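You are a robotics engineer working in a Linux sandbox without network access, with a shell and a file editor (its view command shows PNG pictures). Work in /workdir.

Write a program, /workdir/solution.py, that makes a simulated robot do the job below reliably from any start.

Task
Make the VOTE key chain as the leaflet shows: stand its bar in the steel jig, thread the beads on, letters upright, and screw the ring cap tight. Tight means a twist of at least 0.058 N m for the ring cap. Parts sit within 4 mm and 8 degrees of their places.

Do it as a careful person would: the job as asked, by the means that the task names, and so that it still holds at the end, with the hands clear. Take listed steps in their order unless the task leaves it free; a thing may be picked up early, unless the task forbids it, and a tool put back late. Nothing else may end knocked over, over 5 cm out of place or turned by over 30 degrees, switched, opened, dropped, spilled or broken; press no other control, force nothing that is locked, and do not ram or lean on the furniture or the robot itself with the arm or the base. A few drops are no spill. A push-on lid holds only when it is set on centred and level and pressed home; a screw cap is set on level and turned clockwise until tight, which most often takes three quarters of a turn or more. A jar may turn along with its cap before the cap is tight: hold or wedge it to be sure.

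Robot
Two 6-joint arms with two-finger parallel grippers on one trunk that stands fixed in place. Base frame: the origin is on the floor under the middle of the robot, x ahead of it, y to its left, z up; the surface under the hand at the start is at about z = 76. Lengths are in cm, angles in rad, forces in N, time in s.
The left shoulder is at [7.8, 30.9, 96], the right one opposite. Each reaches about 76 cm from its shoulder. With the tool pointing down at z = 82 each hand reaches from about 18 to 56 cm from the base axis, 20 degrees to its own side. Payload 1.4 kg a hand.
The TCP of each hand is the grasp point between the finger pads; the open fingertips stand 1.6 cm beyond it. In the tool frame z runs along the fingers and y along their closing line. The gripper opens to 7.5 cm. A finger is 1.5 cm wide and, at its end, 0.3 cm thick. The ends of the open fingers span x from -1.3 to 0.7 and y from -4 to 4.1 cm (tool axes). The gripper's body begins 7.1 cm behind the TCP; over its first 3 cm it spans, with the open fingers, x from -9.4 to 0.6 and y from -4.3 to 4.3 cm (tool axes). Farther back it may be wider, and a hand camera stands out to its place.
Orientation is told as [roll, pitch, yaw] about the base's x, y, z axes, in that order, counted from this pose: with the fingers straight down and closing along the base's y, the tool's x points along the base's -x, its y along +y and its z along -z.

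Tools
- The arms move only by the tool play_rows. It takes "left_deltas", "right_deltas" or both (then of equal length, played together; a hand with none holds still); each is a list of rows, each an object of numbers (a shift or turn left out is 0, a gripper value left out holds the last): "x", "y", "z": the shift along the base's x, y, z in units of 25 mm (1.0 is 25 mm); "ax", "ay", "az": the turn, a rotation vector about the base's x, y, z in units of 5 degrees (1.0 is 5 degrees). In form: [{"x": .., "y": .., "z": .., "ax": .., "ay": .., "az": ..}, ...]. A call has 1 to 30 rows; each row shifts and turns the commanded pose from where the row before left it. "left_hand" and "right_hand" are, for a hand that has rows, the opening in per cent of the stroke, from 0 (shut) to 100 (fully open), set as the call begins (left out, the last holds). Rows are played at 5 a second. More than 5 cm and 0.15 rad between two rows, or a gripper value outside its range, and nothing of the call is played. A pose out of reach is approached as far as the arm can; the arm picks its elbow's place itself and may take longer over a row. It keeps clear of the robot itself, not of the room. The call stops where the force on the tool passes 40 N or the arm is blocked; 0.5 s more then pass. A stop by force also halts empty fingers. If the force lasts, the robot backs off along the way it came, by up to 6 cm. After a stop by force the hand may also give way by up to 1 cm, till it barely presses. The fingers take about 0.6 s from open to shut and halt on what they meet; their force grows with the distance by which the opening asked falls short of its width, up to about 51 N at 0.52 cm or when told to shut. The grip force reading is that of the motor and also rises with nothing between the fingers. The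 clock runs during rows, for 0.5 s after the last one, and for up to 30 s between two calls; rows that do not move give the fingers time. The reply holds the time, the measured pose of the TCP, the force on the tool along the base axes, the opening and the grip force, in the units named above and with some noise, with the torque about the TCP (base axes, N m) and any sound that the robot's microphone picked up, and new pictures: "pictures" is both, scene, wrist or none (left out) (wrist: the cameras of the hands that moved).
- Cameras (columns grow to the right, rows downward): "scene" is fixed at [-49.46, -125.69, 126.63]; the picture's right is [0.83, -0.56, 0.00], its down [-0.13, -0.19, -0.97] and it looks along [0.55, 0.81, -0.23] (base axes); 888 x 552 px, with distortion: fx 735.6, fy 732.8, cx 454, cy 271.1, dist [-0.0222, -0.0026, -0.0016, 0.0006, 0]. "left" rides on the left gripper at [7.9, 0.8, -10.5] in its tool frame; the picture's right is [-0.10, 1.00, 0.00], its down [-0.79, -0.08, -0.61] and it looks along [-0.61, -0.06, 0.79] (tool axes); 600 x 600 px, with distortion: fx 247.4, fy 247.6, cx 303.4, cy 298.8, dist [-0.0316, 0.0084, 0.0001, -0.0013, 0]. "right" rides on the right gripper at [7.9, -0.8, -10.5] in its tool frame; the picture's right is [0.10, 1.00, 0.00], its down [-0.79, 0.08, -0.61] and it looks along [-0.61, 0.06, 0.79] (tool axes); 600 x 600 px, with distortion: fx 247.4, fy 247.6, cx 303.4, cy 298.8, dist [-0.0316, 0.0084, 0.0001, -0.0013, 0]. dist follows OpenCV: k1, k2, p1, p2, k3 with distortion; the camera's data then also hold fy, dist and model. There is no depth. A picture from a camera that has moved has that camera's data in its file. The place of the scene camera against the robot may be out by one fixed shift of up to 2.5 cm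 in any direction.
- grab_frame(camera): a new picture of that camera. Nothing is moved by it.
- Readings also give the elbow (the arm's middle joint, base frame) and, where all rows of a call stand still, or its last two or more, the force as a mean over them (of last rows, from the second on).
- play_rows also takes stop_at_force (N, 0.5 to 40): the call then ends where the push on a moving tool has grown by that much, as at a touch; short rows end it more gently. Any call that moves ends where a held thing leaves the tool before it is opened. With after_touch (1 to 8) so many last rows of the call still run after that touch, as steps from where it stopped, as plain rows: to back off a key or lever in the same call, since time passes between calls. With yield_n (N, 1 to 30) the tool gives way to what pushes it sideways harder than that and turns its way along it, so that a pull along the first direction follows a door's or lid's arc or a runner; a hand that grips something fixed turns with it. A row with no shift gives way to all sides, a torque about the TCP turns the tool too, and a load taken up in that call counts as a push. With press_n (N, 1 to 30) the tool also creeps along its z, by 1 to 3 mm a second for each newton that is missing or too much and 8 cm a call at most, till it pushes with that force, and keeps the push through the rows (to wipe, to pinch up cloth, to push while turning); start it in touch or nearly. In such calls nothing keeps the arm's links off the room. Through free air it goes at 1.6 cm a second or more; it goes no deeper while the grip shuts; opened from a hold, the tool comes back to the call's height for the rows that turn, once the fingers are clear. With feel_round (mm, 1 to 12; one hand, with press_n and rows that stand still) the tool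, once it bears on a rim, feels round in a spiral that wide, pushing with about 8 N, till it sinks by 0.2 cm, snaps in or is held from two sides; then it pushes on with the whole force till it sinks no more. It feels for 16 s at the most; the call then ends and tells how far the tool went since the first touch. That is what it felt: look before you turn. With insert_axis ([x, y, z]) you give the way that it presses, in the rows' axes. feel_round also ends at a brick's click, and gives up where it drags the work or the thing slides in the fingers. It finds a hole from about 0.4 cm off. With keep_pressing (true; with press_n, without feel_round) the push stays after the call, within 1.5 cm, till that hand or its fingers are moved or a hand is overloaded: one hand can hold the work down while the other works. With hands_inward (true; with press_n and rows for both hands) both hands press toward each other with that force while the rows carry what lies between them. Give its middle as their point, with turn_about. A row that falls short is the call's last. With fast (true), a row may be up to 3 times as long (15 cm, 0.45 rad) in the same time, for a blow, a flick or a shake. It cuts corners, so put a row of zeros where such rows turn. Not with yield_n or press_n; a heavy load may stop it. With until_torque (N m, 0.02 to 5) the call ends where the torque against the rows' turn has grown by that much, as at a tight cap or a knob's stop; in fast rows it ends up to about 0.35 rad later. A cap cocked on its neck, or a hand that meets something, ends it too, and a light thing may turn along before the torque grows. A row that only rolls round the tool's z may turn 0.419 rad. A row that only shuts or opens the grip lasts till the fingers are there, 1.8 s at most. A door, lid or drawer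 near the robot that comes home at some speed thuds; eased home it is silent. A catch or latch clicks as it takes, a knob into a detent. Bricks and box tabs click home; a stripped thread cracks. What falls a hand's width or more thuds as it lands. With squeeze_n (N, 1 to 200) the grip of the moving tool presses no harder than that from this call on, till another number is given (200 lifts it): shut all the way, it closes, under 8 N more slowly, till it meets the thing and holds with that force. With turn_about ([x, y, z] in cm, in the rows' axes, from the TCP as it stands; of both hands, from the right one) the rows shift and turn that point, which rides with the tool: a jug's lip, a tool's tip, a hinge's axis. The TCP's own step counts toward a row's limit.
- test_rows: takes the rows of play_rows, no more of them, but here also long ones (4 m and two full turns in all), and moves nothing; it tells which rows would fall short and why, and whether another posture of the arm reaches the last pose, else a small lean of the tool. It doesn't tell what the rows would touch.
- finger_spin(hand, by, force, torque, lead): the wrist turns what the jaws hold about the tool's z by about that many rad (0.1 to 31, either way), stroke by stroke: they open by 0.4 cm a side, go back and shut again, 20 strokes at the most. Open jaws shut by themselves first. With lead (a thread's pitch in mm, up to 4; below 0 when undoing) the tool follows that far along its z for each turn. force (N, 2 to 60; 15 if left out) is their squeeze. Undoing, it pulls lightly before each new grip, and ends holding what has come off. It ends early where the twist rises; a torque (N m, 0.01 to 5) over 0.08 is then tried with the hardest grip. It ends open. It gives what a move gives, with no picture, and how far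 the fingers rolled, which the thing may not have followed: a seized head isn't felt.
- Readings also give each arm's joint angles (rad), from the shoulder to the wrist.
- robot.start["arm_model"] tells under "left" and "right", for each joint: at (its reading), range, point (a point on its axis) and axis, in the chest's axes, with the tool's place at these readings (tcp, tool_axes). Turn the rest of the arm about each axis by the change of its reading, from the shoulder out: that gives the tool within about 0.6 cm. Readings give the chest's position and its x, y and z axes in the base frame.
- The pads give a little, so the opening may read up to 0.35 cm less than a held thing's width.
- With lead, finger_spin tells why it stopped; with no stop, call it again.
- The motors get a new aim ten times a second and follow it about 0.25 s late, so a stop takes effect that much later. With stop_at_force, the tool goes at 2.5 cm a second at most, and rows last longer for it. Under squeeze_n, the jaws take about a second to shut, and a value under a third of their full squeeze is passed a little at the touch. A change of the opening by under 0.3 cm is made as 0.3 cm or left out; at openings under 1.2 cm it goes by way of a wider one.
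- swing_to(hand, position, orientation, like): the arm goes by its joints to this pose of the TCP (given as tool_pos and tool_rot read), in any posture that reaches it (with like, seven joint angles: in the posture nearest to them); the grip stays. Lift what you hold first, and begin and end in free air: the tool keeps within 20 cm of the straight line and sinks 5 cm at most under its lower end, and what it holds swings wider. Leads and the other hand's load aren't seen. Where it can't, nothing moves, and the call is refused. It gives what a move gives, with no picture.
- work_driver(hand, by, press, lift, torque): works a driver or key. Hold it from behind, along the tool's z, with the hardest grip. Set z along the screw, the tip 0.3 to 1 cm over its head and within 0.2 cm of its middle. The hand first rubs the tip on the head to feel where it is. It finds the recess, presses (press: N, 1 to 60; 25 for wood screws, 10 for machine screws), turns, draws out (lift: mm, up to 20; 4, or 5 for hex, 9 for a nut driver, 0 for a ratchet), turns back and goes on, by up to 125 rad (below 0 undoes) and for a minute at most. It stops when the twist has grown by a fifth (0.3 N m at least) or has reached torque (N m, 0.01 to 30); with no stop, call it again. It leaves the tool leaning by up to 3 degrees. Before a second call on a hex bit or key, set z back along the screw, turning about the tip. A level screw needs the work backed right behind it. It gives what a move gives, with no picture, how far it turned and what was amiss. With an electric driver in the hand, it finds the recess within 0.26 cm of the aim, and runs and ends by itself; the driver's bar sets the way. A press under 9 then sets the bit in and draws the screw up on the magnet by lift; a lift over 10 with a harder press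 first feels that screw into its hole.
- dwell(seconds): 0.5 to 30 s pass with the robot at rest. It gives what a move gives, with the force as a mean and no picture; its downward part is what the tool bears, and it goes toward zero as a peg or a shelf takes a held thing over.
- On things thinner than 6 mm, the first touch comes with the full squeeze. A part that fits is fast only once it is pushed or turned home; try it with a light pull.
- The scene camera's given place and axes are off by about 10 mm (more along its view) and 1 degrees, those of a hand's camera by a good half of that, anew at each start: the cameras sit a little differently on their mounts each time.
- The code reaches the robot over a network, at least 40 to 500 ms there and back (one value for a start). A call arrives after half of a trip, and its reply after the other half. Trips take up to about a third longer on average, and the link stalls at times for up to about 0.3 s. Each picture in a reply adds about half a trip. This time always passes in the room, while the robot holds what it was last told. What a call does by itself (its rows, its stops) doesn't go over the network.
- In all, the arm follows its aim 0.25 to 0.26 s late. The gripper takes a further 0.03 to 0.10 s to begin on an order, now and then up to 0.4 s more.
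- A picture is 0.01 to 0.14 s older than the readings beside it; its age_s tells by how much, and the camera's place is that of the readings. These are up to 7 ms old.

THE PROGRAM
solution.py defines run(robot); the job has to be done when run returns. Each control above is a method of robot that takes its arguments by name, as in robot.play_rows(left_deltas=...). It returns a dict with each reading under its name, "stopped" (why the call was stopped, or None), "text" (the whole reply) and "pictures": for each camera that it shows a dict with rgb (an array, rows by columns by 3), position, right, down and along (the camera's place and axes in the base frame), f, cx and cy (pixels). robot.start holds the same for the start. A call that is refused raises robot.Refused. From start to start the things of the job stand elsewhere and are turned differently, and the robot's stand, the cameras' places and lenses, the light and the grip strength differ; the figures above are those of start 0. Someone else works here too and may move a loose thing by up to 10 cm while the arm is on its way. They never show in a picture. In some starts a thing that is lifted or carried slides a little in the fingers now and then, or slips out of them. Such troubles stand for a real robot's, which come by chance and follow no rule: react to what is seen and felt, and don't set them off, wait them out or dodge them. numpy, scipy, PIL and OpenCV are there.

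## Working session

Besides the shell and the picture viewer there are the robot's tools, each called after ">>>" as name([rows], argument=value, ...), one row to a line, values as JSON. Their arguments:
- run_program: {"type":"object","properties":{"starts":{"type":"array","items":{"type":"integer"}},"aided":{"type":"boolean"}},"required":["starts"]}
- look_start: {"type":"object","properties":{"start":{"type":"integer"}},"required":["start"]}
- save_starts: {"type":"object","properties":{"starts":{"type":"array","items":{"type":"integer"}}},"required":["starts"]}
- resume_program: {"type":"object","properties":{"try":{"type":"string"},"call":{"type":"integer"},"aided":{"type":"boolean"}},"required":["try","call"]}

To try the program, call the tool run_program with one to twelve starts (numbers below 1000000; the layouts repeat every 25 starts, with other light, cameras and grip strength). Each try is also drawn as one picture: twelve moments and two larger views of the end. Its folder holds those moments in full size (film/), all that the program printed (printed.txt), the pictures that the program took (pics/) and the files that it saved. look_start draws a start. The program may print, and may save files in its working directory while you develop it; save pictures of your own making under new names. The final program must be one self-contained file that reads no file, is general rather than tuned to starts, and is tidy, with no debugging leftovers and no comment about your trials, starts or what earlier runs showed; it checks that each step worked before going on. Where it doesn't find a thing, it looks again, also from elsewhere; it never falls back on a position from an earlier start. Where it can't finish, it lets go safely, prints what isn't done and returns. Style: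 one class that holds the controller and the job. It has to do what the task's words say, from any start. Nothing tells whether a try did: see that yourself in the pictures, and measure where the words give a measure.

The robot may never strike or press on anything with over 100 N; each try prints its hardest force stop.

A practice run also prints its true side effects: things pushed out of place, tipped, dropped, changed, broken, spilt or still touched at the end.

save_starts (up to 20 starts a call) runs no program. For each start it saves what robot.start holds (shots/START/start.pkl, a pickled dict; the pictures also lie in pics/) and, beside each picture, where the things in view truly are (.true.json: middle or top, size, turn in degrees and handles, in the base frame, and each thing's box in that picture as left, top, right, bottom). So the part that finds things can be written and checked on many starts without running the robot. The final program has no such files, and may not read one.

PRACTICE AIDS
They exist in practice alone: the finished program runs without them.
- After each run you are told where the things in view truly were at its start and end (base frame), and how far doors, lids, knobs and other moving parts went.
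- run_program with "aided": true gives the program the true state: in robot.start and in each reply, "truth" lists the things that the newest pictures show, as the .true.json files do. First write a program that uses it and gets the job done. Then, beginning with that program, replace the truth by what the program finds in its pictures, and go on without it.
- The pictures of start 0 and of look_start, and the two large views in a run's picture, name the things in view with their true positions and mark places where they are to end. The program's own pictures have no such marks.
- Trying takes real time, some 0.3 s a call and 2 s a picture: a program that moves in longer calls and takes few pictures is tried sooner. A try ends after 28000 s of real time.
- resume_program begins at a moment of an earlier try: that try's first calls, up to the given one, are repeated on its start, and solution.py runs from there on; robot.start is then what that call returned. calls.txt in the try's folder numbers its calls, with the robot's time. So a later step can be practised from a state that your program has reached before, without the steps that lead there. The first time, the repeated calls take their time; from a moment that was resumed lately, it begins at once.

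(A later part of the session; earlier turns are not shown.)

```bash
cd /workdir; cat dev/p1.py dev/p2.py
```

```text
"""Assembles the VOTE key chain: bar into the jig, six beads on, ring cap screwed tight.

Lengths are in cm and angles in rad. A pose is a 4 x 4 matrix in the base frame.
"""
import collections
import functools
import itertools
from types import SimpleNamespace as Record

import cv2
import numpy as np
from scipy import ndimage, stats
from scipy.sparse import csgraph
from scipy.spatial import distance
from scipy.spatial.transform import Rotation

HANDS = ("right", "left")
OTHER = {"right": "left", "left": "right"}
SIDE = {"right": -1.0, "left": 1.0}
UP = np.array([0.0, 0.0, 1.0])
DOWN = np.diag([-1.0, 1.0, -1.0])
rad = np.radians
norm = np.linalg.norm

# The arms: link lengths, the wrist's centre in the tool frame and the joints' ranges.
UPPER_ARM, FOREARM, FOREARM_BEND, WRIST_LINK, SHOULDER_OUT = 26.4, 25.225, 0.2402, 7.4, 2.0
WRIST = np.array([-4.42, 0.0, -16.63])
JOINT_LOW = np.array([-1.7, -1.536, 0.52, -1.536, -1.536, -2.059])
JOINT_HIGH = np.array([1.7, 2.059, 3.054, 1.536, 1.536, 2.059])
# Near full stretch the elbow's angle changes fast, so the room that it has left counts for less.
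LOW_WEIGHT = np.array([1.0, 1.0, 0.35, 1.0, 1.0, 1.0])
# About how far each joint moves the hand for a radian.
LEVERS = np.array([55.0, 55.0, 45.0, 25.0, 20.0, 12.0])
# Boxes (middle, size) that cover the robot's own body: the plate and the arms' pedestals on it.
BODY = [((4.0, 0.0, 82.1), (25.0, 90.0, 5.2)), ((6.0, 30.0, 90.0), (11.5, 11.5, 14.0)), ((6.0, -30.0, 90.0), (11.5, 11.5, 14.0))]
# How far an arm's errors may go: six joint offsets, and its camera's turn and shift.
ARM_ERROR = np.r_[rad([1.2, 0.7, 0.6, 2.0, 1.5, 2.5]), rad([0.5] * 3), [0.6] * 3]
ARM_NOISE = np.r_[rad([0.1] * 3), [0.06] * 3]
# A finger in the tool frame: z, its back edge's x, its front edge's x and its thickness there.
FINGER = np.array([[1.6, -0.45, 0.55, 0.3], [1.0, -0.85, 0.8, 0.4], [0.0, -1.6, 0.85, 0.55], [-1.3, -2.5, 0.95, 0.85],
                   [-4.8, -5.2, 1.25, 2.5], [-6.2, -9.4, 1.3, 2.5]])
# The gripper's stroke; its first touch, its squeeze and its squeeze for screwing (N); the twist (N m) of a tight cap.
STROKE, TOUCH, SQUEEZE, FIRM, TWIST = 7.5, 5.0, 35.0, 50.0, 0.08
# How high the hand arrives over a part and over the cap's ring, and a part over its mate.
HOVER, RING_HOVER, APPROACH = 4.5, 3.5, 2.0
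BEADS = ["first round", "E", "T", "O", "V", "last round"]
ORDER = ["bar"] + BEADS + ["cap"]
TABLE = 76.0
BENCH, TILE = ((28.0, -42.0), (68.0, 42.0)), 5.2
# Where the right and the left hand look from at first: x, y, z, and yaw and pitch in degrees.
SCAN = [((36, -30, 97, 0, 20), (34, 30, 97, 0, 20)), ((43, -24, 95, 60, 10), (42, 22, 95, -65, 12)),
        ((41, -32, 94, -20, 3), (41, 4, 95, -20, 25)), ((41, -16, 94, 5, 8), (40, 16, 94, -10, 5)),
        ((41, -2, 95, 20, 22), (41, 30, 94, 25, 3)), ((39, 8, 95, 70, 30), (33, 40, 95, -35, 40)),
        ((34, -20, 95, -25, 40), (38, 20, 96, 35, 35))]


# ---------------------------------------------------------------- geometry

def rot(vector):
    return cv2.Rodrigues(np.asarray(vector, float))[0]


def rotvec(R):
    return Rotation.from_matrix(R).as_rotvec()


def rx(angle):
    return rot([angle, 0.0, 0.0])


def ry(angle):
    return rot([0.0, angle, 0.0])


def rz(angle):
    return rot([0.0, 0.0, angle])


def pose(R=None, p=(0.0, 0.0, 0.0)):
    T = np.eye(4)
    if R is not None:
        T[:3, :3] = R
    T[:3, 3] = p
    return T


def inv(T):
    return pose(T[:3, :3].T, -T[:3, :3].T @ T[:3, 3])


def apply(T, points):
    return np.asarray(points, float) @ T[:3, :3].T + T[:3, 3]


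def unit(v):
    return v / (norm(v, axis=-1, keepdims=True) + 1e-12)


def shifted(T, by):
    return pose(T[:3, :3], T[:3, 3] + by)


def nudged(T, step):
    """T turned about its own origin by step[:3] and shifted by step[3:]."""
    return pose(rot(step[:3]) @ T[:3, :3], T[:3, 3] + step[3:])


def between(A, B):
    """The step that nudges A onto B."""
    return np.r_[rotvec(B[:3, :3] @ A[:3, :3].T), B[:3, 3] - A[:3, 3]]


def aim(yaw, pitch):
    """The tool's axes, leaning by pitch from straight down with its fingers toward yaw."""
    return rz(yaw) @ ry(-pitch) @ DOWN


def wrap(angle, period=2 * np.pi):
    return (angle + period / 2) % period - period / 2


def heading(v):
    return np.arctan2(v[1], v[0])


def dip(v):
    return np.arcsin(-unit(v)[2])


def angle_between(a, b):
    return np.arccos(np.clip(unit(a) @ unit(b), -1.0, 1.0))


def turn_onto(a, b):
    """The smallest rotation that takes direction a to direction b."""
    return rot(unit(np.cross(a, b)) * angle_between(a, b))


# ---------------------------------------------------------------- the arms

def shoulder(hand):
    return np.array([6.0, 30.0 * SIDE[hand], 96.0])


def joints_for(T, hand):
    """The joint angles that put the tool at T, or None beyond the arm's length."""
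    wrist = apply(T, WRIST) - shoulder(hand)
    swing = heading(wrist)
    M = rz(-swing) @ T[:3, :3] @ DOWN
    slope = np.pi + np.arctan2(M[0, 2], M[2, 2])
    out = np.hypot(wrist[0], wrist[1]) - SHOULDER_OUT - WRIST_LINK * np.sin(slope)
    up = wrist[2] - WRIST_LINK * np.cos(slope)
    cosine = (out ** 2 + up ** 2 - UPPER_ARM ** 2 - FOREARM ** 2) / (2 * UPPER_ARM * FOREARM)
    if abs(cosine) > 1:
        return None
    bend = np.arccos(cosine)
    lift = np.arctan2(out, up) - np.arctan2(FOREARM * np.sin(bend), UPPER_ARM + FOREARM * cosine)
    elbow = bend + FOREARM_BEND
    return np.array([swing, lift, elbow, slope - lift - elbow,
                     np.arcsin(np.clip(-M[1, 2], -1, 1)), -np.arctan2(M[1, 0], M[1, 1])])


def arm_chain(q, hand):
    """The shoulder, elbow, forearm's end and wrist centre, and the tool's pose, at these joint angles."""
    Z = rz(q[0])
    slopes = np.array([np.pi / 2, q[1], q[1] + q[2] - FOREARM_BEND, q[1] + q[2] + q[3]])
    lengths = np.array([SHOULDER_OUT, UPPER_ARM, FOREARM, WRIST_LINK])
    links = np.c_[lengths * np.sin(slopes), np.zeros(4), lengths * np.cos(slopes)]
    points = shoulder(hand) + np.cumsum(links, axis=0) @ Z.T
    R = Z @ ry(slopes[3] - np.pi) @ rx(q[4]) @ rz(-q[5]) @ DOWN
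    return points, pose(R, points[3] - R @ WRIST)


def joint_error(q, hand, error):
    """What the joints truly stand beyond their readings: their offsets, and their sag under the arm's weight."""
    (root, elbow, forearm, wrist), T = arm_chain(q, hand)
    palm, slope = apply(T, [-4.4, 0.0, -11.0]), q[1] + q[2] + q[3]
    out, side = np.array([np.cos(q[0]), np.sin(q[0]), 0.0]), np.array([-np.sin(q[0]), np.cos(q[0]), 0.0])
    shoulder_sag = 0.0033 * (elbow - root) + 0.0015 * (forearm - root) + 0.0022 * (wrist - root) + 0.0026 * (palm - root)
    pitch_sag = 0.028 * (palm - forearm) + 0.024 * (wrist - forearm)
    side_sag = 0.056 * (palm - wrist) @ side * np.cos(slope)
    return error[:6] + rad([0.0, shoulder_sag @ out, 0.0, pitch_sag @ out, side_sag, 0.0])


def reading_pose(reply, hand):
    return pose(Rotation.from_euler("xyz", reply[hand + "_tool_rot"]).as_matrix() @ DOWN, reply[hand + "_tool_pos"])


# ---------------------------------------------------------------- cameras

def camera_pose(picture):
    u, _, v = np.linalg.svd(np.array([picture["right"], picture["down"], picture["along"]], float).T)
    return pose(u @ v, picture["position"])


def lens_of(picture):
    K = np.array([[picture["f"], 0, picture["cx"]], [0, picture.get("fy", picture["f"]), picture["cy"]], [0, 0, 1.0]])
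    return K, np.array(picture.get("dist", np.zeros(5)), float)


def to_pixels(view, local):
    """Pixels of points given in the camera's frame; points behind it land far outside the picture."""
    K, (k1, k2, p1, p2, _) = view.lens
    depth = np.maximum(local[..., 2], 1e-3)
    x, y = np.clip(local[..., 0] / depth, -3, 3), np.clip(local[..., 1] / depth, -3, 3)
    r2 = x * x + y * y
    radial = 1 + r2 * (k1 + k2 * r2)
    u = x * radial + 2 * p1 * x * y + p2 * (r2 + 2 * x * x)
    v = y * radial + 2 * p2 * x * y + p1 * (r2 + 2 * y * y)
    return np.stack([K[0, 0] * u + K[0, 2], K[1, 1] * v + K[1, 2]], axis=-1)


def project(view, points):
    return to_pixels(view, (np.asarray(points, float) - view.T[:3, 3]) @ view.T[:3, :3])


def rays(view, pixels):
    """Unit rays through pixels, in the camera's frame."""
    flat = cv2.undistortPoints(np.asarray(pixels, float).reshape(-1, 1, 2), *view.lens)[:, 0]
    return unit(np.c_[flat, np.ones(len(flat))])


def sample(image, pixels):
    """The image's values at any array of pixels, read between them; 0 outside."""
    flat = pixels.reshape(-1, 2).astype(np.float32)
    count = len(flat)
    flat = np.pad(flat, ((0, -count % 256), (0, 0))).reshape(-1, 256, 2)
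    values = cv2.remap(image, flat, None, cv2.INTER_LINEAR)
    return values.reshape((-1,) + image.shape[2:])[:count].reshape(pixels.shape[:-1] + image.shape[2:])


def find_features(view):
    sift = cv2.SIFT_create(1300, contrastThreshold=0.015, enable_precise_upscale=True)
    grey = cv2.cvtColor(view.rgb, cv2.COLOR_RGB2GRAY)
    points, descriptors = sift.detectAndCompute(grey, cv2.erode(np.uint8(view.clear > 0.5), np.ones((19, 19))))
    if len(points) < 8:
        return None
    return rays(view, [k.pt for k in points]), np.sqrt(descriptors / descriptors.sum(1, keepdims=True))


def match_features(a, b):
    """The rays of the features that two views share, or None where they share too few."""
    if a.features is None or b.features is None or norm(a.T[:3, 3] - b.T[:3, 3]) < 1.5:
        return None
    alike = a.features[1] @ b.features[1].T
    rows, best, back = np.arange(len(alike)), alike.argmax(1), alike.argmax(0)
    first = alike[rows, best]
    alike[rows, best] = 0
    good = (back[best] == rows) & (1 - first < 0.6 * (1 - alike.max(1)))
    return (a.features[0][good], b.features[0][best[good]]) if good.sum() >= 12 else None


def epipolar(Ta, Tb, rays_a, rays_b):
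    """By how many pixels paired rays miss each other, and how nudging either camera changes that."""
    a, b, base = rays_a @ Ta[:3, :3].T, rays_b @ Tb[:3, :3].T, Tb[:3, 3] - Ta[:3, 3]
    normal, ta, bt = np.cross(a, b), np.cross(base, a), np.cross(b, base)
    scale = np.sqrt((ta ** 2).sum(1) + (bt ** 2).sum(1) + 1e-4)[:, None]
    miss = (normal @ base)[:, None] / scale
    by_shift = (normal - miss * (np.cross(a, ta) + np.cross(bt, b)) / scale) / scale
    return 250 * miss[:, 0], 250 * np.hstack([np.cross(a, bt) / scale, -by_shift, np.cross(b, ta) / scale, by_shift])


def robust_normal(miss, slope, spread):
    """Normal equations that discount misses well over spread."""
    weight = 1 / (1 + (miss / spread) ** 2) ** 2 / (2 * spread) ** 2
    return slope.T @ (slope * weight[:, None]), slope.T @ (weight * miss)


def expected_camera(view, error):
    """Where an arm with these errors holds the camera of a view."""
    tool = arm_chain(view.q + joint_error(view.q, view.hand, error), view.hand)[1]
    return tool @ nudged(view.mount, error[6:])


def adjust(views, pairs, errors, spreads):
    """Bundle adjustment: refines the views' poses and both arms' errors, in place."""
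    count, size = len(views), len(ARM_ERROR)
    start = {hand: 6 * count + size * k for k, hand in enumerate(HANDS)}
    slopes = []
    for view in views:
        expected = expected_camera(view, errors[view.hand])
        tried = [between(expected, expected_camera(view, errors[view.hand] + 1e-4 * e)) / 1e-4 for e in np.eye(size)]
        slopes.append(np.hstack([np.eye(6), -np.array(tried).T]))
    for spread in spreads:
        H, g = np.zeros((6 * count + 2 * size,) * 2), np.zeros(6 * count + 2 * size)
        for i, j, rays_i, rays_j in pairs:
            block, pull = robust_normal(*epipolar(views[i].T, views[j].T, rays_i, rays_j), spread)
            at = np.r_[6 * i:6 * i + 6, 6 * j:6 * j + 6]
            H[np.ix_(at, at)] += block
            g[at] += pull
        for i, (view, J) in enumerate(zip(views, slopes)):
            at = np.r_[6 * i:6 * i + 6, start[view.hand]:start[view.hand] + size]
            H[np.ix_(at, at)] += J.T @ (J / ARM_NOISE[:, None] ** 2)
            g[at] += J.T @ (between(expected_camera(view, errors[view.hand]), view.T) / ARM_NOISE ** 2)
        for hand in HANDS:
            at = np.arange(start[hand], start[hand] + size)
            H[at, at] += ARM_ERROR ** -2
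            g[at] += errors[hand] / ARM_ERROR ** 2
        step = -np.linalg.solve(H, g)
        for i, view in enumerate(views):
            view.T = nudged(view.T, step[6 * i:6 * i + 6])
        for hand in HANDS:
            errors[hand] = errors[hand] + step[start[hand]:start[hand] + size]

# ---------------------------------------------------------------- the parts
# A bead's frame lies in its middle with z up its hole, the bar's and the cap's under their feet with the ring in
# the xz plane, and the board's and the jig's in the middle of their tops with x along them.

CUBE, BALL, BALL_HALF, BORE, SINK = 0.85, 0.9, 0.7, 0.26, 0.06
BOARD, JIG, SOCKET, SOCKET_DEPTH = (25.0, 10.0, 0.8), (8.0, 6.0, 2.2), 0.66, 1.4
LEAFLET, LEAFLET_LEAN, BLOCK, BLOCK_AT = (42.0, 30.4), rad(18), (3.3, 3.3, 1.2), (-9.8, -2.6, 0.0)
PEGS = [(x, y, 0.0) for x in (9.8, 3.4, -3.0) for y in (-2.6, 2.6)] + [(-9.8, 2.6, 0.0)]
FOOT, BAR_LENGTH, SHAFT = (1.2, 1.2, 2.4), 12.8, 0.2
BARREL, BARREL_LENGTH, DOME, RING, RING_HEIGHT, WIRE = 0.64, 1.1, 0.92, 1.35, 2.8, 0.13
# How far the cap sinks over the bar's tip by itself, how much farther when screwed, and how much a turn.
CAP_MOUTH, THREAD, PITCH = 0.52, 0.33, 0.085
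# Tightening the cap turns the beads a little clockwise with it, so the cubes go on this far ahead of square.
AHEAD = rad(3.0)
# Boxes (middle, size) that cover each kind of part.
SOLIDS = {"cube": [((0, 0, 0), (1.7, 1.7, 1.7))], "jig": [((0, 0, -JIG[2] / 2), JIG)],
          "round": [((0, 0, 0), (1.6, 1.6, 0.8)), ((0, 0, 0), (1.1, 1.1, 1.4))],
          "bar": [((0, 0, FOOT[2] / 2), FOOT), ((0, 0, BAR_LENGTH / 2), (0.5, 0.5, BAR_LENGTH))],
          "cap": [((0, 0, 0.7), (1.3, 1.3, 1.4)), ((0, 0, RING_HEIGHT), (3.0, 0.25, 3.0))]}
# The letters' outlines, anticlockwise, and whether they are lighter (1) or darker (-1) than their beads.
OVAL = np.array([(np.cos(a), np.sin(a)) for a in np.arange(12) * np.pi / 6])
LETTERS = {
    "T": (1, [[(-.15, -.6), (.15, -.6), (.15, .26), (.5, .26), (.5, .6), (-.5, .6), (-.5, .26), (-.15, .26)]]),
    "V": (1, [[(-.15, -.6), (.15, -.6), (.56, .6), (.26, .6), (0, -.23), (-.26, .6), (-.56, .6)]]),
    "E": (-1, [[(-.38, -.55), (.4, -.55), (.4, -.33), (-.13, -.33), (-.13, -.11), (.33, -.11), (.33, .11),
                (-.13, .11), (-.13, .33), (.4, .33), (.4, .55), (-.38, .55)]]),
    "O": (-1, [OVAL * 0.58, OVAL[::-1] * 0.35])}


def kind_of(name):
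    return "cube" if name in LETTERS else name.split()[-1]


def half_height(bead):
    return CUBE if bead in LETTERS else BALL_HALF


def seat_height(name):
    """How high a part's frame lies over the bar's underside once it is put on."""
    if name not in BEADS:
        return {"bar": 0.0, "cap": BAR_LENGTH - CAP_MOUTH}[name]
< truncated lines 346-381 >
... 0), (0, 1))):
        for si, sj in itertools.product((-1, 1), repeat=2):
            seen = int(si * (eye[i] - centre[i]) > half[i]) + int(sj * (eye[j] - centre[j]) > half[j])
            if seen:
                middle, way = centre.copy(), np.eye(3)[k] * (half[k] - 2 * rounding)
                middle[[i, j]] += si * (half[i] - 0.3 * rounding), sj * (half[j] - 0.3 * rounding)
                inside = centre + (seen == 2) * half[2] * UP
                way *= 1 if np.cross(way, inside - middle) @ (eye - middle) > 0 else -1
                weights = rim if seen == 1 else (0.0, brim[1]) if k == 2 else brim
                rows.append(edge(middle - way, middle + way, gap, *weights))
    return rows


def rod_edges(eye, low, high, radius, gap):
    """The two sides of a round rod on the z axis."""
    side = radius * unit(np.cross(UP, eye))
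    return [edge(s * side + low * UP, s * side + high * UP, gap) for s in (-1, 1)]


@functools.cache
def cube_faces(letter):
    """Each face's normal and the edges of what is on it."""
    light, loops = LETTERS[letter]
    faces = [(s * UP, circle(s * (CUBE - SINK) * UP, s * UP, BORE, 10, -1.5, 0.0)) for s in (-1, 1)]
    for k in range(4):
        R = rz(k * np.pi / 2)
        strokes = [outline(np.c_[np.full(len(loop), CUBE), loop] @ R.T, 0.2, light, 0.0) for loop in loops]
        faces.append((R[:, 0], np.vstack(strokes)))
    return faces


def blank_model(eye):
    return np.vstack(box_edges(eye, (0, 0, 0), [2 * CUBE] * 3, 0.28, rounding=0.13))


def cube_model(letter, eye):
    faces = [rows for normal, rows in cube_faces(letter) if normal @ unit(eye - CUBE * normal) > 0.2]
    return np.vstack(faces + [blank_model(eye)])


def lump_model(eye):
    return circle(np.zeros(3), eye, 0.93, 20)


def round_model(eye):
    rim = circle(np.zeros(3), eye, BALL, 32)
    rows = [rim[np.abs(rim[:, 2]) < BALL_HALF]]
    for s in (-1, 1):
        flat = circle(s * BALL_HALF * UP, s * UP, np.sqrt(BALL ** 2 - BALL_HALF ** 2), 16)
        rows.append(flat[(flat[:, :2] @ eye[:2] + flat[:, 2] * eye[2]) * np.sign(s * eye[2]) < 0])
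        if s * unit(eye)[2] > 0.25:
            rows.append(circle(s * (BALL_HALF - SINK) * UP, s * UP, BORE, 12, -2.0, 0.0))
    return np.vstack(rows)


def cap_model(eye):
    wire = circle(RING_HEIGHT * UP, (0, 1, 0), RING, 28)
    wire = wire[wire[:, 2] > RING_HEIGHT - RING + 0.1]
    rows = rod_edges(eye, 0.05, BARREL_LENGTH, BARREL, 0.25)
    for s in (-1, 1):
        side = wire.copy()
        side[:, :3] += s * WIRE * unit(np.cross(wire[:, 3:6], eye - wire[:, :3]))
        side[:, 7] = 0.7
        rows.append(side)
    rim, dome = circle(np.zeros(3), UP, BARREL - 0.02, 16), circle(DOME * UP, eye - DOME * UP, BARREL, 16)
    rows += [rim if eye[2] < 0 else rim[rim[:, :2] @ eye[:2] > 0], dome[dome[:, 2] > DOME + 0.05]]
    if unit(eye)[2] < -0.25:
        rows.append(circle(0.05 * UP, -UP, 0.22, 8, -1.0, 0.0))
    return np.vstack(rows)


def bar_model(hidden, eye, covered=FOOT[2]):
    """The bar with its foot hidden up to that height, and its shaft up to covered."""
    rows = rod_edges(eye, covered + 0.2, BAR_LENGTH - 0.15, SHAFT, 0.4)
    tip = circle((BAR_LENGTH - SHAFT) * UP, eye - BAR_LENGTH * UP, SHAFT, 12, 0.0, 2.0)
    rows.append(tip[tip[:, 2] > BAR_LENGTH - SHAFT])
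    if hidden < FOOT[2]:
        size = (FOOT[0], FOOT[1], FOOT[2] - hidden)
        rows += box_edges(eye, (0, 0, (hidden + FOOT[2]) / 2), size, 0.2, (-0.9, 0.1), (0.0, 0.1), 0.04)
    return np.vstack(rows)


def stack_model(beads, covered, eye):
    """The bar's upper end and, counting for less, the beads near it: pairs of model and pose on the bar."""
    rows = [bar_model(FOOT[2], eye, covered)]
    for model, T in beads:
        part = model(apply(inv(T), eye))
        rows.append(np.c_[apply(T, part[:, :3]), part[:, 3:6] @ T[:3, :3].T, 0.3 * part[:, 6:]])
    return np.vstack(rows)


def jig_model(eye, empty=True):
    rows = box_edges(eye, (0, 0, -JIG[2] / 2), JIG, 0.5, brim=(0.0, 1.0), rounding=0.12)
    rows = [part for part in rows if part[:, 2].max() > -0.2]
    square = SOCKET * np.array([(1, 1, 0), (-1, 1, 0), (-1, -1, 0), (1, -1, 0)])
    return np.vstack(rows + [outline(square, 0.25, -1.5, 0.5)] * empty)


def board_model(eye):
    return np.vstack(box_edges(eye, (0, 0, -BOARD[2] / 2), BOARD, 0.6, (-0.5, 0.5), (1.0, 0.0), 0.1))


def block_model(eye):
    return np.vstack(box_edges(eye, BLOCK_AT + BLOCK[2] / 2 * UP, BLOCK, 0.4, brim=(0.0, 1.0), rounding=0.12))


def leaflet_model(eye):
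    """The sheet and its dark picture, in a frame on its foot with x toward its back."""
    half, height = LEAFLET[0] / 2, LEAFLET[1]
    sheet = [(0, half, 0.4), (0, -half, 0.4), (0, -half, height), (0, half, height)]
    picture = [(0, -5.45, 1.7), (0, -14.55, 1.7), (0, -14.55, 8.4), (0, -5.45, 8.4)]
    return np.vstack([outline(sheet, 1.5, 0.0, 0.3), outline(picture, 0.6, -1.0, 0.0)])


def model_of(name):
    if name in LETTERS:
        return functools.partial(cube_model, name)
    return {"round": round_model, "cap": cap_model, "jig": jig_model, "bar": functools.partial(bar_model, 0.0)}[kind_of(name)]


# ---------------------------------------------------------------- fitting models to pictures

LOOSE, SLIDING = (0.5, 0.5, 0.5, 0.8, 0.8, 0.8), (0.0, 0.0, 0.3, 0.8, 0.8, 0.0)


def sight_axes(view, place):
    """The directions to the right, downward and away, as a view shows a place."""
    away = unit(place - view.T[:3, 3])
    right = unit(np.cross(view.T[:3, 1], away))
    return np.array([right, np.cross(away, right), away])


def extent(model, view, T):
    """The middle and the radius of a model, in its own frame."""
    points = model(apply(inv(T), view.T[:3, 3]))[:, :3]
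    middle = (points.min(0) + points.max(0)) / 2
    return middle, norm(points - middle, axis=1).max()


def close_up(view, centre, reach, blur):
    """A view's surroundings of centre, squarely seen, as a field of edge directions blurred by blur."""
    eye = view.T[:3, 3]
    far = norm(centre - eye)
    pixel = far / view.lens[0][0, 0]
    step = max(blur / 1.5, pixel / 1.6)
    x, y, z = sight_axes(view, centre)
    grid = np.arange(-int(reach / step), int(reach / step) + 1) * step
    pixels = project(view, centre + grid[None, :, None] * x + grid[:, None, None] * y).astype(np.float32)
    source = view.rgb if step < 1.2 * pixel else cv2.GaussianBlur(view.rgb, (0, 0), 0.5 * step / pixel)
    image = cv2.remap(source, pixels, None, cv2.INTER_CUBIC).astype(np.float32)
    clear = cv2.remap(view.clear, pixels, None, cv2.INTER_NEAREST)
    clear = cv2.erode(clear, np.ones((3, 3), np.uint8))
    if clear.mean() < 0.15:
        return None
    soft = max(0.45 * blur, 0.45 * pixel)
    image /= image[clear > 0].mean() + 10
    spread = np.hypot(soft, pixel) / step
    image = cv2.GaussianBlur(image, (0, 0), soft / step) - cv2.GaussianBlur(image, (0, 0), 2.3 * spread)
    gx, gy = (cv2.Sobel(image, cv2.CV_32F, *order, scale=0.31 * spread) for order in ((1, 0), (0, 1)))
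    xx, yy, xy = (cv2.transform(a * b, np.full((1, 3), 1 / 3)) for a, b in ((gx, gx), (gy, gy), (gx, gy)))
    strength = np.sqrt(xx + yy) + 1e-6
    lx, ly = (cv2.transform(g, np.array([[0.3, 0.5, 0.2]])) for g in (gx, gy))
    plain, signed = clear / (strength * (strength + 0.12)), clear / (np.hypot(lx, ly) + 0.2)
    field = cv2.merge([(xx - yy) * plain, 2 * xy * plain, lx * signed, ly * signed])
    if blur > pixel:
        field = cv2.GaussianBlur(field, (0, 0), 0.6 * blur / step)
    return Record(field=field, clear=clear, eye=eye, axes=np.array([x, y, z]), focal=far / step,
                  middle=(len(grid) - 1) / 2, weight=1 / (far + 5))


def agreement(model, patches, T, Rs, ps):
    """How well the model agrees with the close-ups, from about -1 to 1, at each of many poses near T."""
    total, mass = np.zeros(len(ps)), 1e-9
    for patch in patches:
        rows = model(apply(inv(T), patch.eye))
        local = (apply(T, rows[:, :3]) - patch.eye) @ patch.axes.T
        way = rows[:, 3:6] @ (patch.axes @ T[:3, :3]).T
        flat = way[:, :2] - way[:, 2:] * local[:, :2] / local[:, 2:]
        length = norm(flat, axis=1) + 1e-9
        nx, ny = flat[:, 1] / length, -flat[:, 0] / length
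        mix = np.c_[rows[:, 7] * (nx * nx - ny * ny), rows[:, 7] * 2 * nx * ny, rows[:, 6] * nx, rows[:, 6] * ny]
        spots = np.float32(rows[:, :3]) @ np.float32(patch.axes @ Rs).transpose(0, 2, 1)
        spots += np.float32((ps - patch.eye) @ patch.axes.T)[:, None]
        pixels = spots[..., :2] * (np.float32(patch.focal) / spots[..., 2:]) + np.float32(patch.middle)
        values = cv2.remap(patch.field, pixels, None, cv2.INTER_LINEAR)
        total += patch.weight * (values.reshape(len(ps), -1) @ np.float32(mix * length[:, None]).ravel())
        seen = sample(patch.clear, local[:, :2] * patch.focal / local[:, 2:] + patch.middle)
        mass += patch.weight * (length * (np.abs(rows[:, 6]) + rows[:, 7])) @ (0.15 + 0.85 * seen)
    return total / mass


def close_ups(views, centre, reach, blur):
    return [patch for view in views if (patch := close_up(view, centre, reach, blur))]


def fit(model, views, T, sway=LOOSE, blurs=(0.2, 0.1, 0.05), trust=0.012):
    """The model's pose near T and its agreement there; sway tells how far it may well be turned and shifted from T."""
    pivot, size = extent(model, views[0], T)
    random, mean, weights = np.random.default_rng(0), np.zeros(6), np.log(16.5 / np.arange(1, 17))
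    weights /= weights.sum()

    def poses(tries):
        steps = np.atleast_2d(tries) * sway
        Rs = Rotation.from_rotvec(steps[:, :3]).as_matrix() @ T[:3, :3]
        return Rs, apply(T, pivot) + steps[:, 3:] - Rs @ pivot

    found, patches = T, []
    for blur in blurs:
        patches = close_ups(views, apply(found, pivot), 1.15 * size + 4 * blur + 0.3, blur)
        cover = np.diag(np.minimum(1.0, np.repeat([0.9 * blur / size, 0.8 * blur], 3) / (np.array(sway) + 1e-9)) ** 2)
        for _ in range(9 if blur == blurs[-1] else 6):
            steps = random.standard_normal((32, 6)) @ np.linalg.cholesky(cover + 1e-10 * np.eye(6)).T
            steps = np.vstack([steps, -steps])
            doubt = trust * np.log1p(((mean + steps) ** 2).sum(1) / 3)
            best = steps[np.argsort(doubt - agreement(model, patches, found, *poses(mean + steps)))[:len(weights)]]
            mean, cover = mean + weights @ best, 0.35 * cover + 0.65 * (best.T * weights) @ best
            found = pose(*(part[0] for part in poses(mean)))
    return found, agreement(model, patches, found, *poses(mean))[0]


def track(model, view, T, shifts, turn=(0.0, 0.0, 0.0), pivot=(0.0, 0.0, 0.0), trust=0.0):
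    """The model's best pose within two shifts and a turn about the pivot, either way from T, and its agreement there."""
    middle, size = extent(model, view, T)
    coarse, fine = (close_ups([view], apply(T, middle), 1.15 * size + 1.4, blur) for blur in (0.1, 0.05))
    best = np.zeros(3)
    for patches, line, weight in ((coarse + fine, np.linspace(-1, 1, 25), trust), (fine, np.linspace(-0.12, 0.12, 13), 0.0)):
        tries = best + np.array(list(itertools.product(line, line, line[::3] if any(turn) else [0.0])))
        Rs = Rotation.from_rotvec(np.outer(tries[:, 2], turn)).as_matrix() @ T[:3, :3]
        ps = apply(T, pivot) + tries[:, :2] @ shifts - Rs @ pivot
        scores = agreement(model, patches, T, Rs, ps)
        doubt = weight * np.log1p((norm(tries[:, :2] @ shifts, axis=1) / 0.15) ** 2) + 0.03 * (np.abs(tries[:, 2]) > 1e-6)
        k = np.argmax(scores - 0.1 * (tries ** 2).sum(1) - doubt)
        best = tries[k]
    return pose(Rs[k], ps[k]), scores[k]


def misplacement(view, mark, within):
    """The shift that makes a view show a mark just where it is thought to be, or None if it doesn't show it."""
    found, score = track(mark.model, view, mark.T, within * sight_axes(view, apply(mark.T, mark.point))[:2])
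    return mark.T[:3, 3] - found[:3, 3] if score > 0.3 else None


def masked(view, points):
    """The view without what lies within the outline of these points."""
    clear = cv2.fillConvexPoly(view.clear.copy(), cv2.convexHull(np.int32(np.round(project(view, points)))), 0)
    return Record(**dict(vars(view), clear=clear))


def best_of(model, views, centre, turns, shifts, blur, keep, pivot=(0, 0, 0), reach=3.0):
    """The few best poses that have one of these rotations and the pivot at one of these shifts from centre."""
    patches, found = close_ups(views, centre, reach, blur), []
    for R in turns:
        T = pose(R, centre - R @ pivot)
        scores = agreement(model, patches, T, np.broadcast_to(R, (len(shifts), 3, 3)), T[:3, 3] + shifts)
        found.append((scores.max(), shifted(T, shifts[scores.argmax()])))
    return [T for _, T in sorted(found, key=lambda pair: -pair[0])[:keep]]


def grid_of(reach, step, heights=(0.0,)):
    line = np.arange(-reach, reach + 1e-6, step)
    return np.array(list(itertools.product(line, line, heights)))


def views_of(views, centre, count, reach=1.0):
    """The nearest views that show centre unhidden, from sides as different as there are."""
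    ring = centre + reach * np.vstack([np.zeros(3), np.eye(3)[:2], -np.eye(3)[:2]])
    options = [view for view in views if sample(view.clear, project(view, ring)).mean() > 0.7]
    chosen = []
    while options and len(chosen) < count:
        def cost(view):
            sight = view.T[:3, 3] - centre
            apart = min([angle_between(sight, other.T[:3, 3] - centre) for other in chosen] + [0.5])
            return np.log(norm(sight)) - apart + 2 * max(0.0, 0.45 - unit(sight)[2])
        chosen.append(options.pop(int(np.argmin([cost(view) for view in options]))))
    return chosen


def plan_view(views, low, high, height, step, share=0.5):
    """The plane at this height from above (rows along x), white balanced, and the place of each of its pixels."""
    xs, ys = np.arange(low[0], high[0], step), np.arange(low[1], high[1], step)
    places = np.stack(np.broadcast_arrays(xs[:, None], ys[None, :], height), axis=-1)
    layers, merits = [], []
    for view in views:
        pixels = project(view, places).astype(np.float32)
        sight = view.T[:3, 3] - places
        far = norm(sight, axis=-1)
        merit = cv2.remap(view.clear, pixels, None, cv2.INTER_NEAREST) * (sight[..., 2] / far) ** 3 / far ** 2
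        layers.append(cv2.remap(view.rgb, pixels, None, cv2.INTER_LINEAR) / white_of(view))
        merits.append(np.float32(merit))
    merits = np.array(merits)
    merits = np.where(merits >= share * merits.max(0), merits, 0) + 1e-12
    return sum(layer * merit[..., None] for layer, merit in zip(layers, merits)) / merits.sum(0)[..., None], places


def white_of(view):
    """The colour that the bench and the leaflet have in a view."""
    colours = view.rgb[::6, ::6][view.clear[::6, ::6] > 0].astype(np.float32)
    light = colours.min(1)
    return np.median(colours[light >= np.percentile(light, 70)], axis=0)
```

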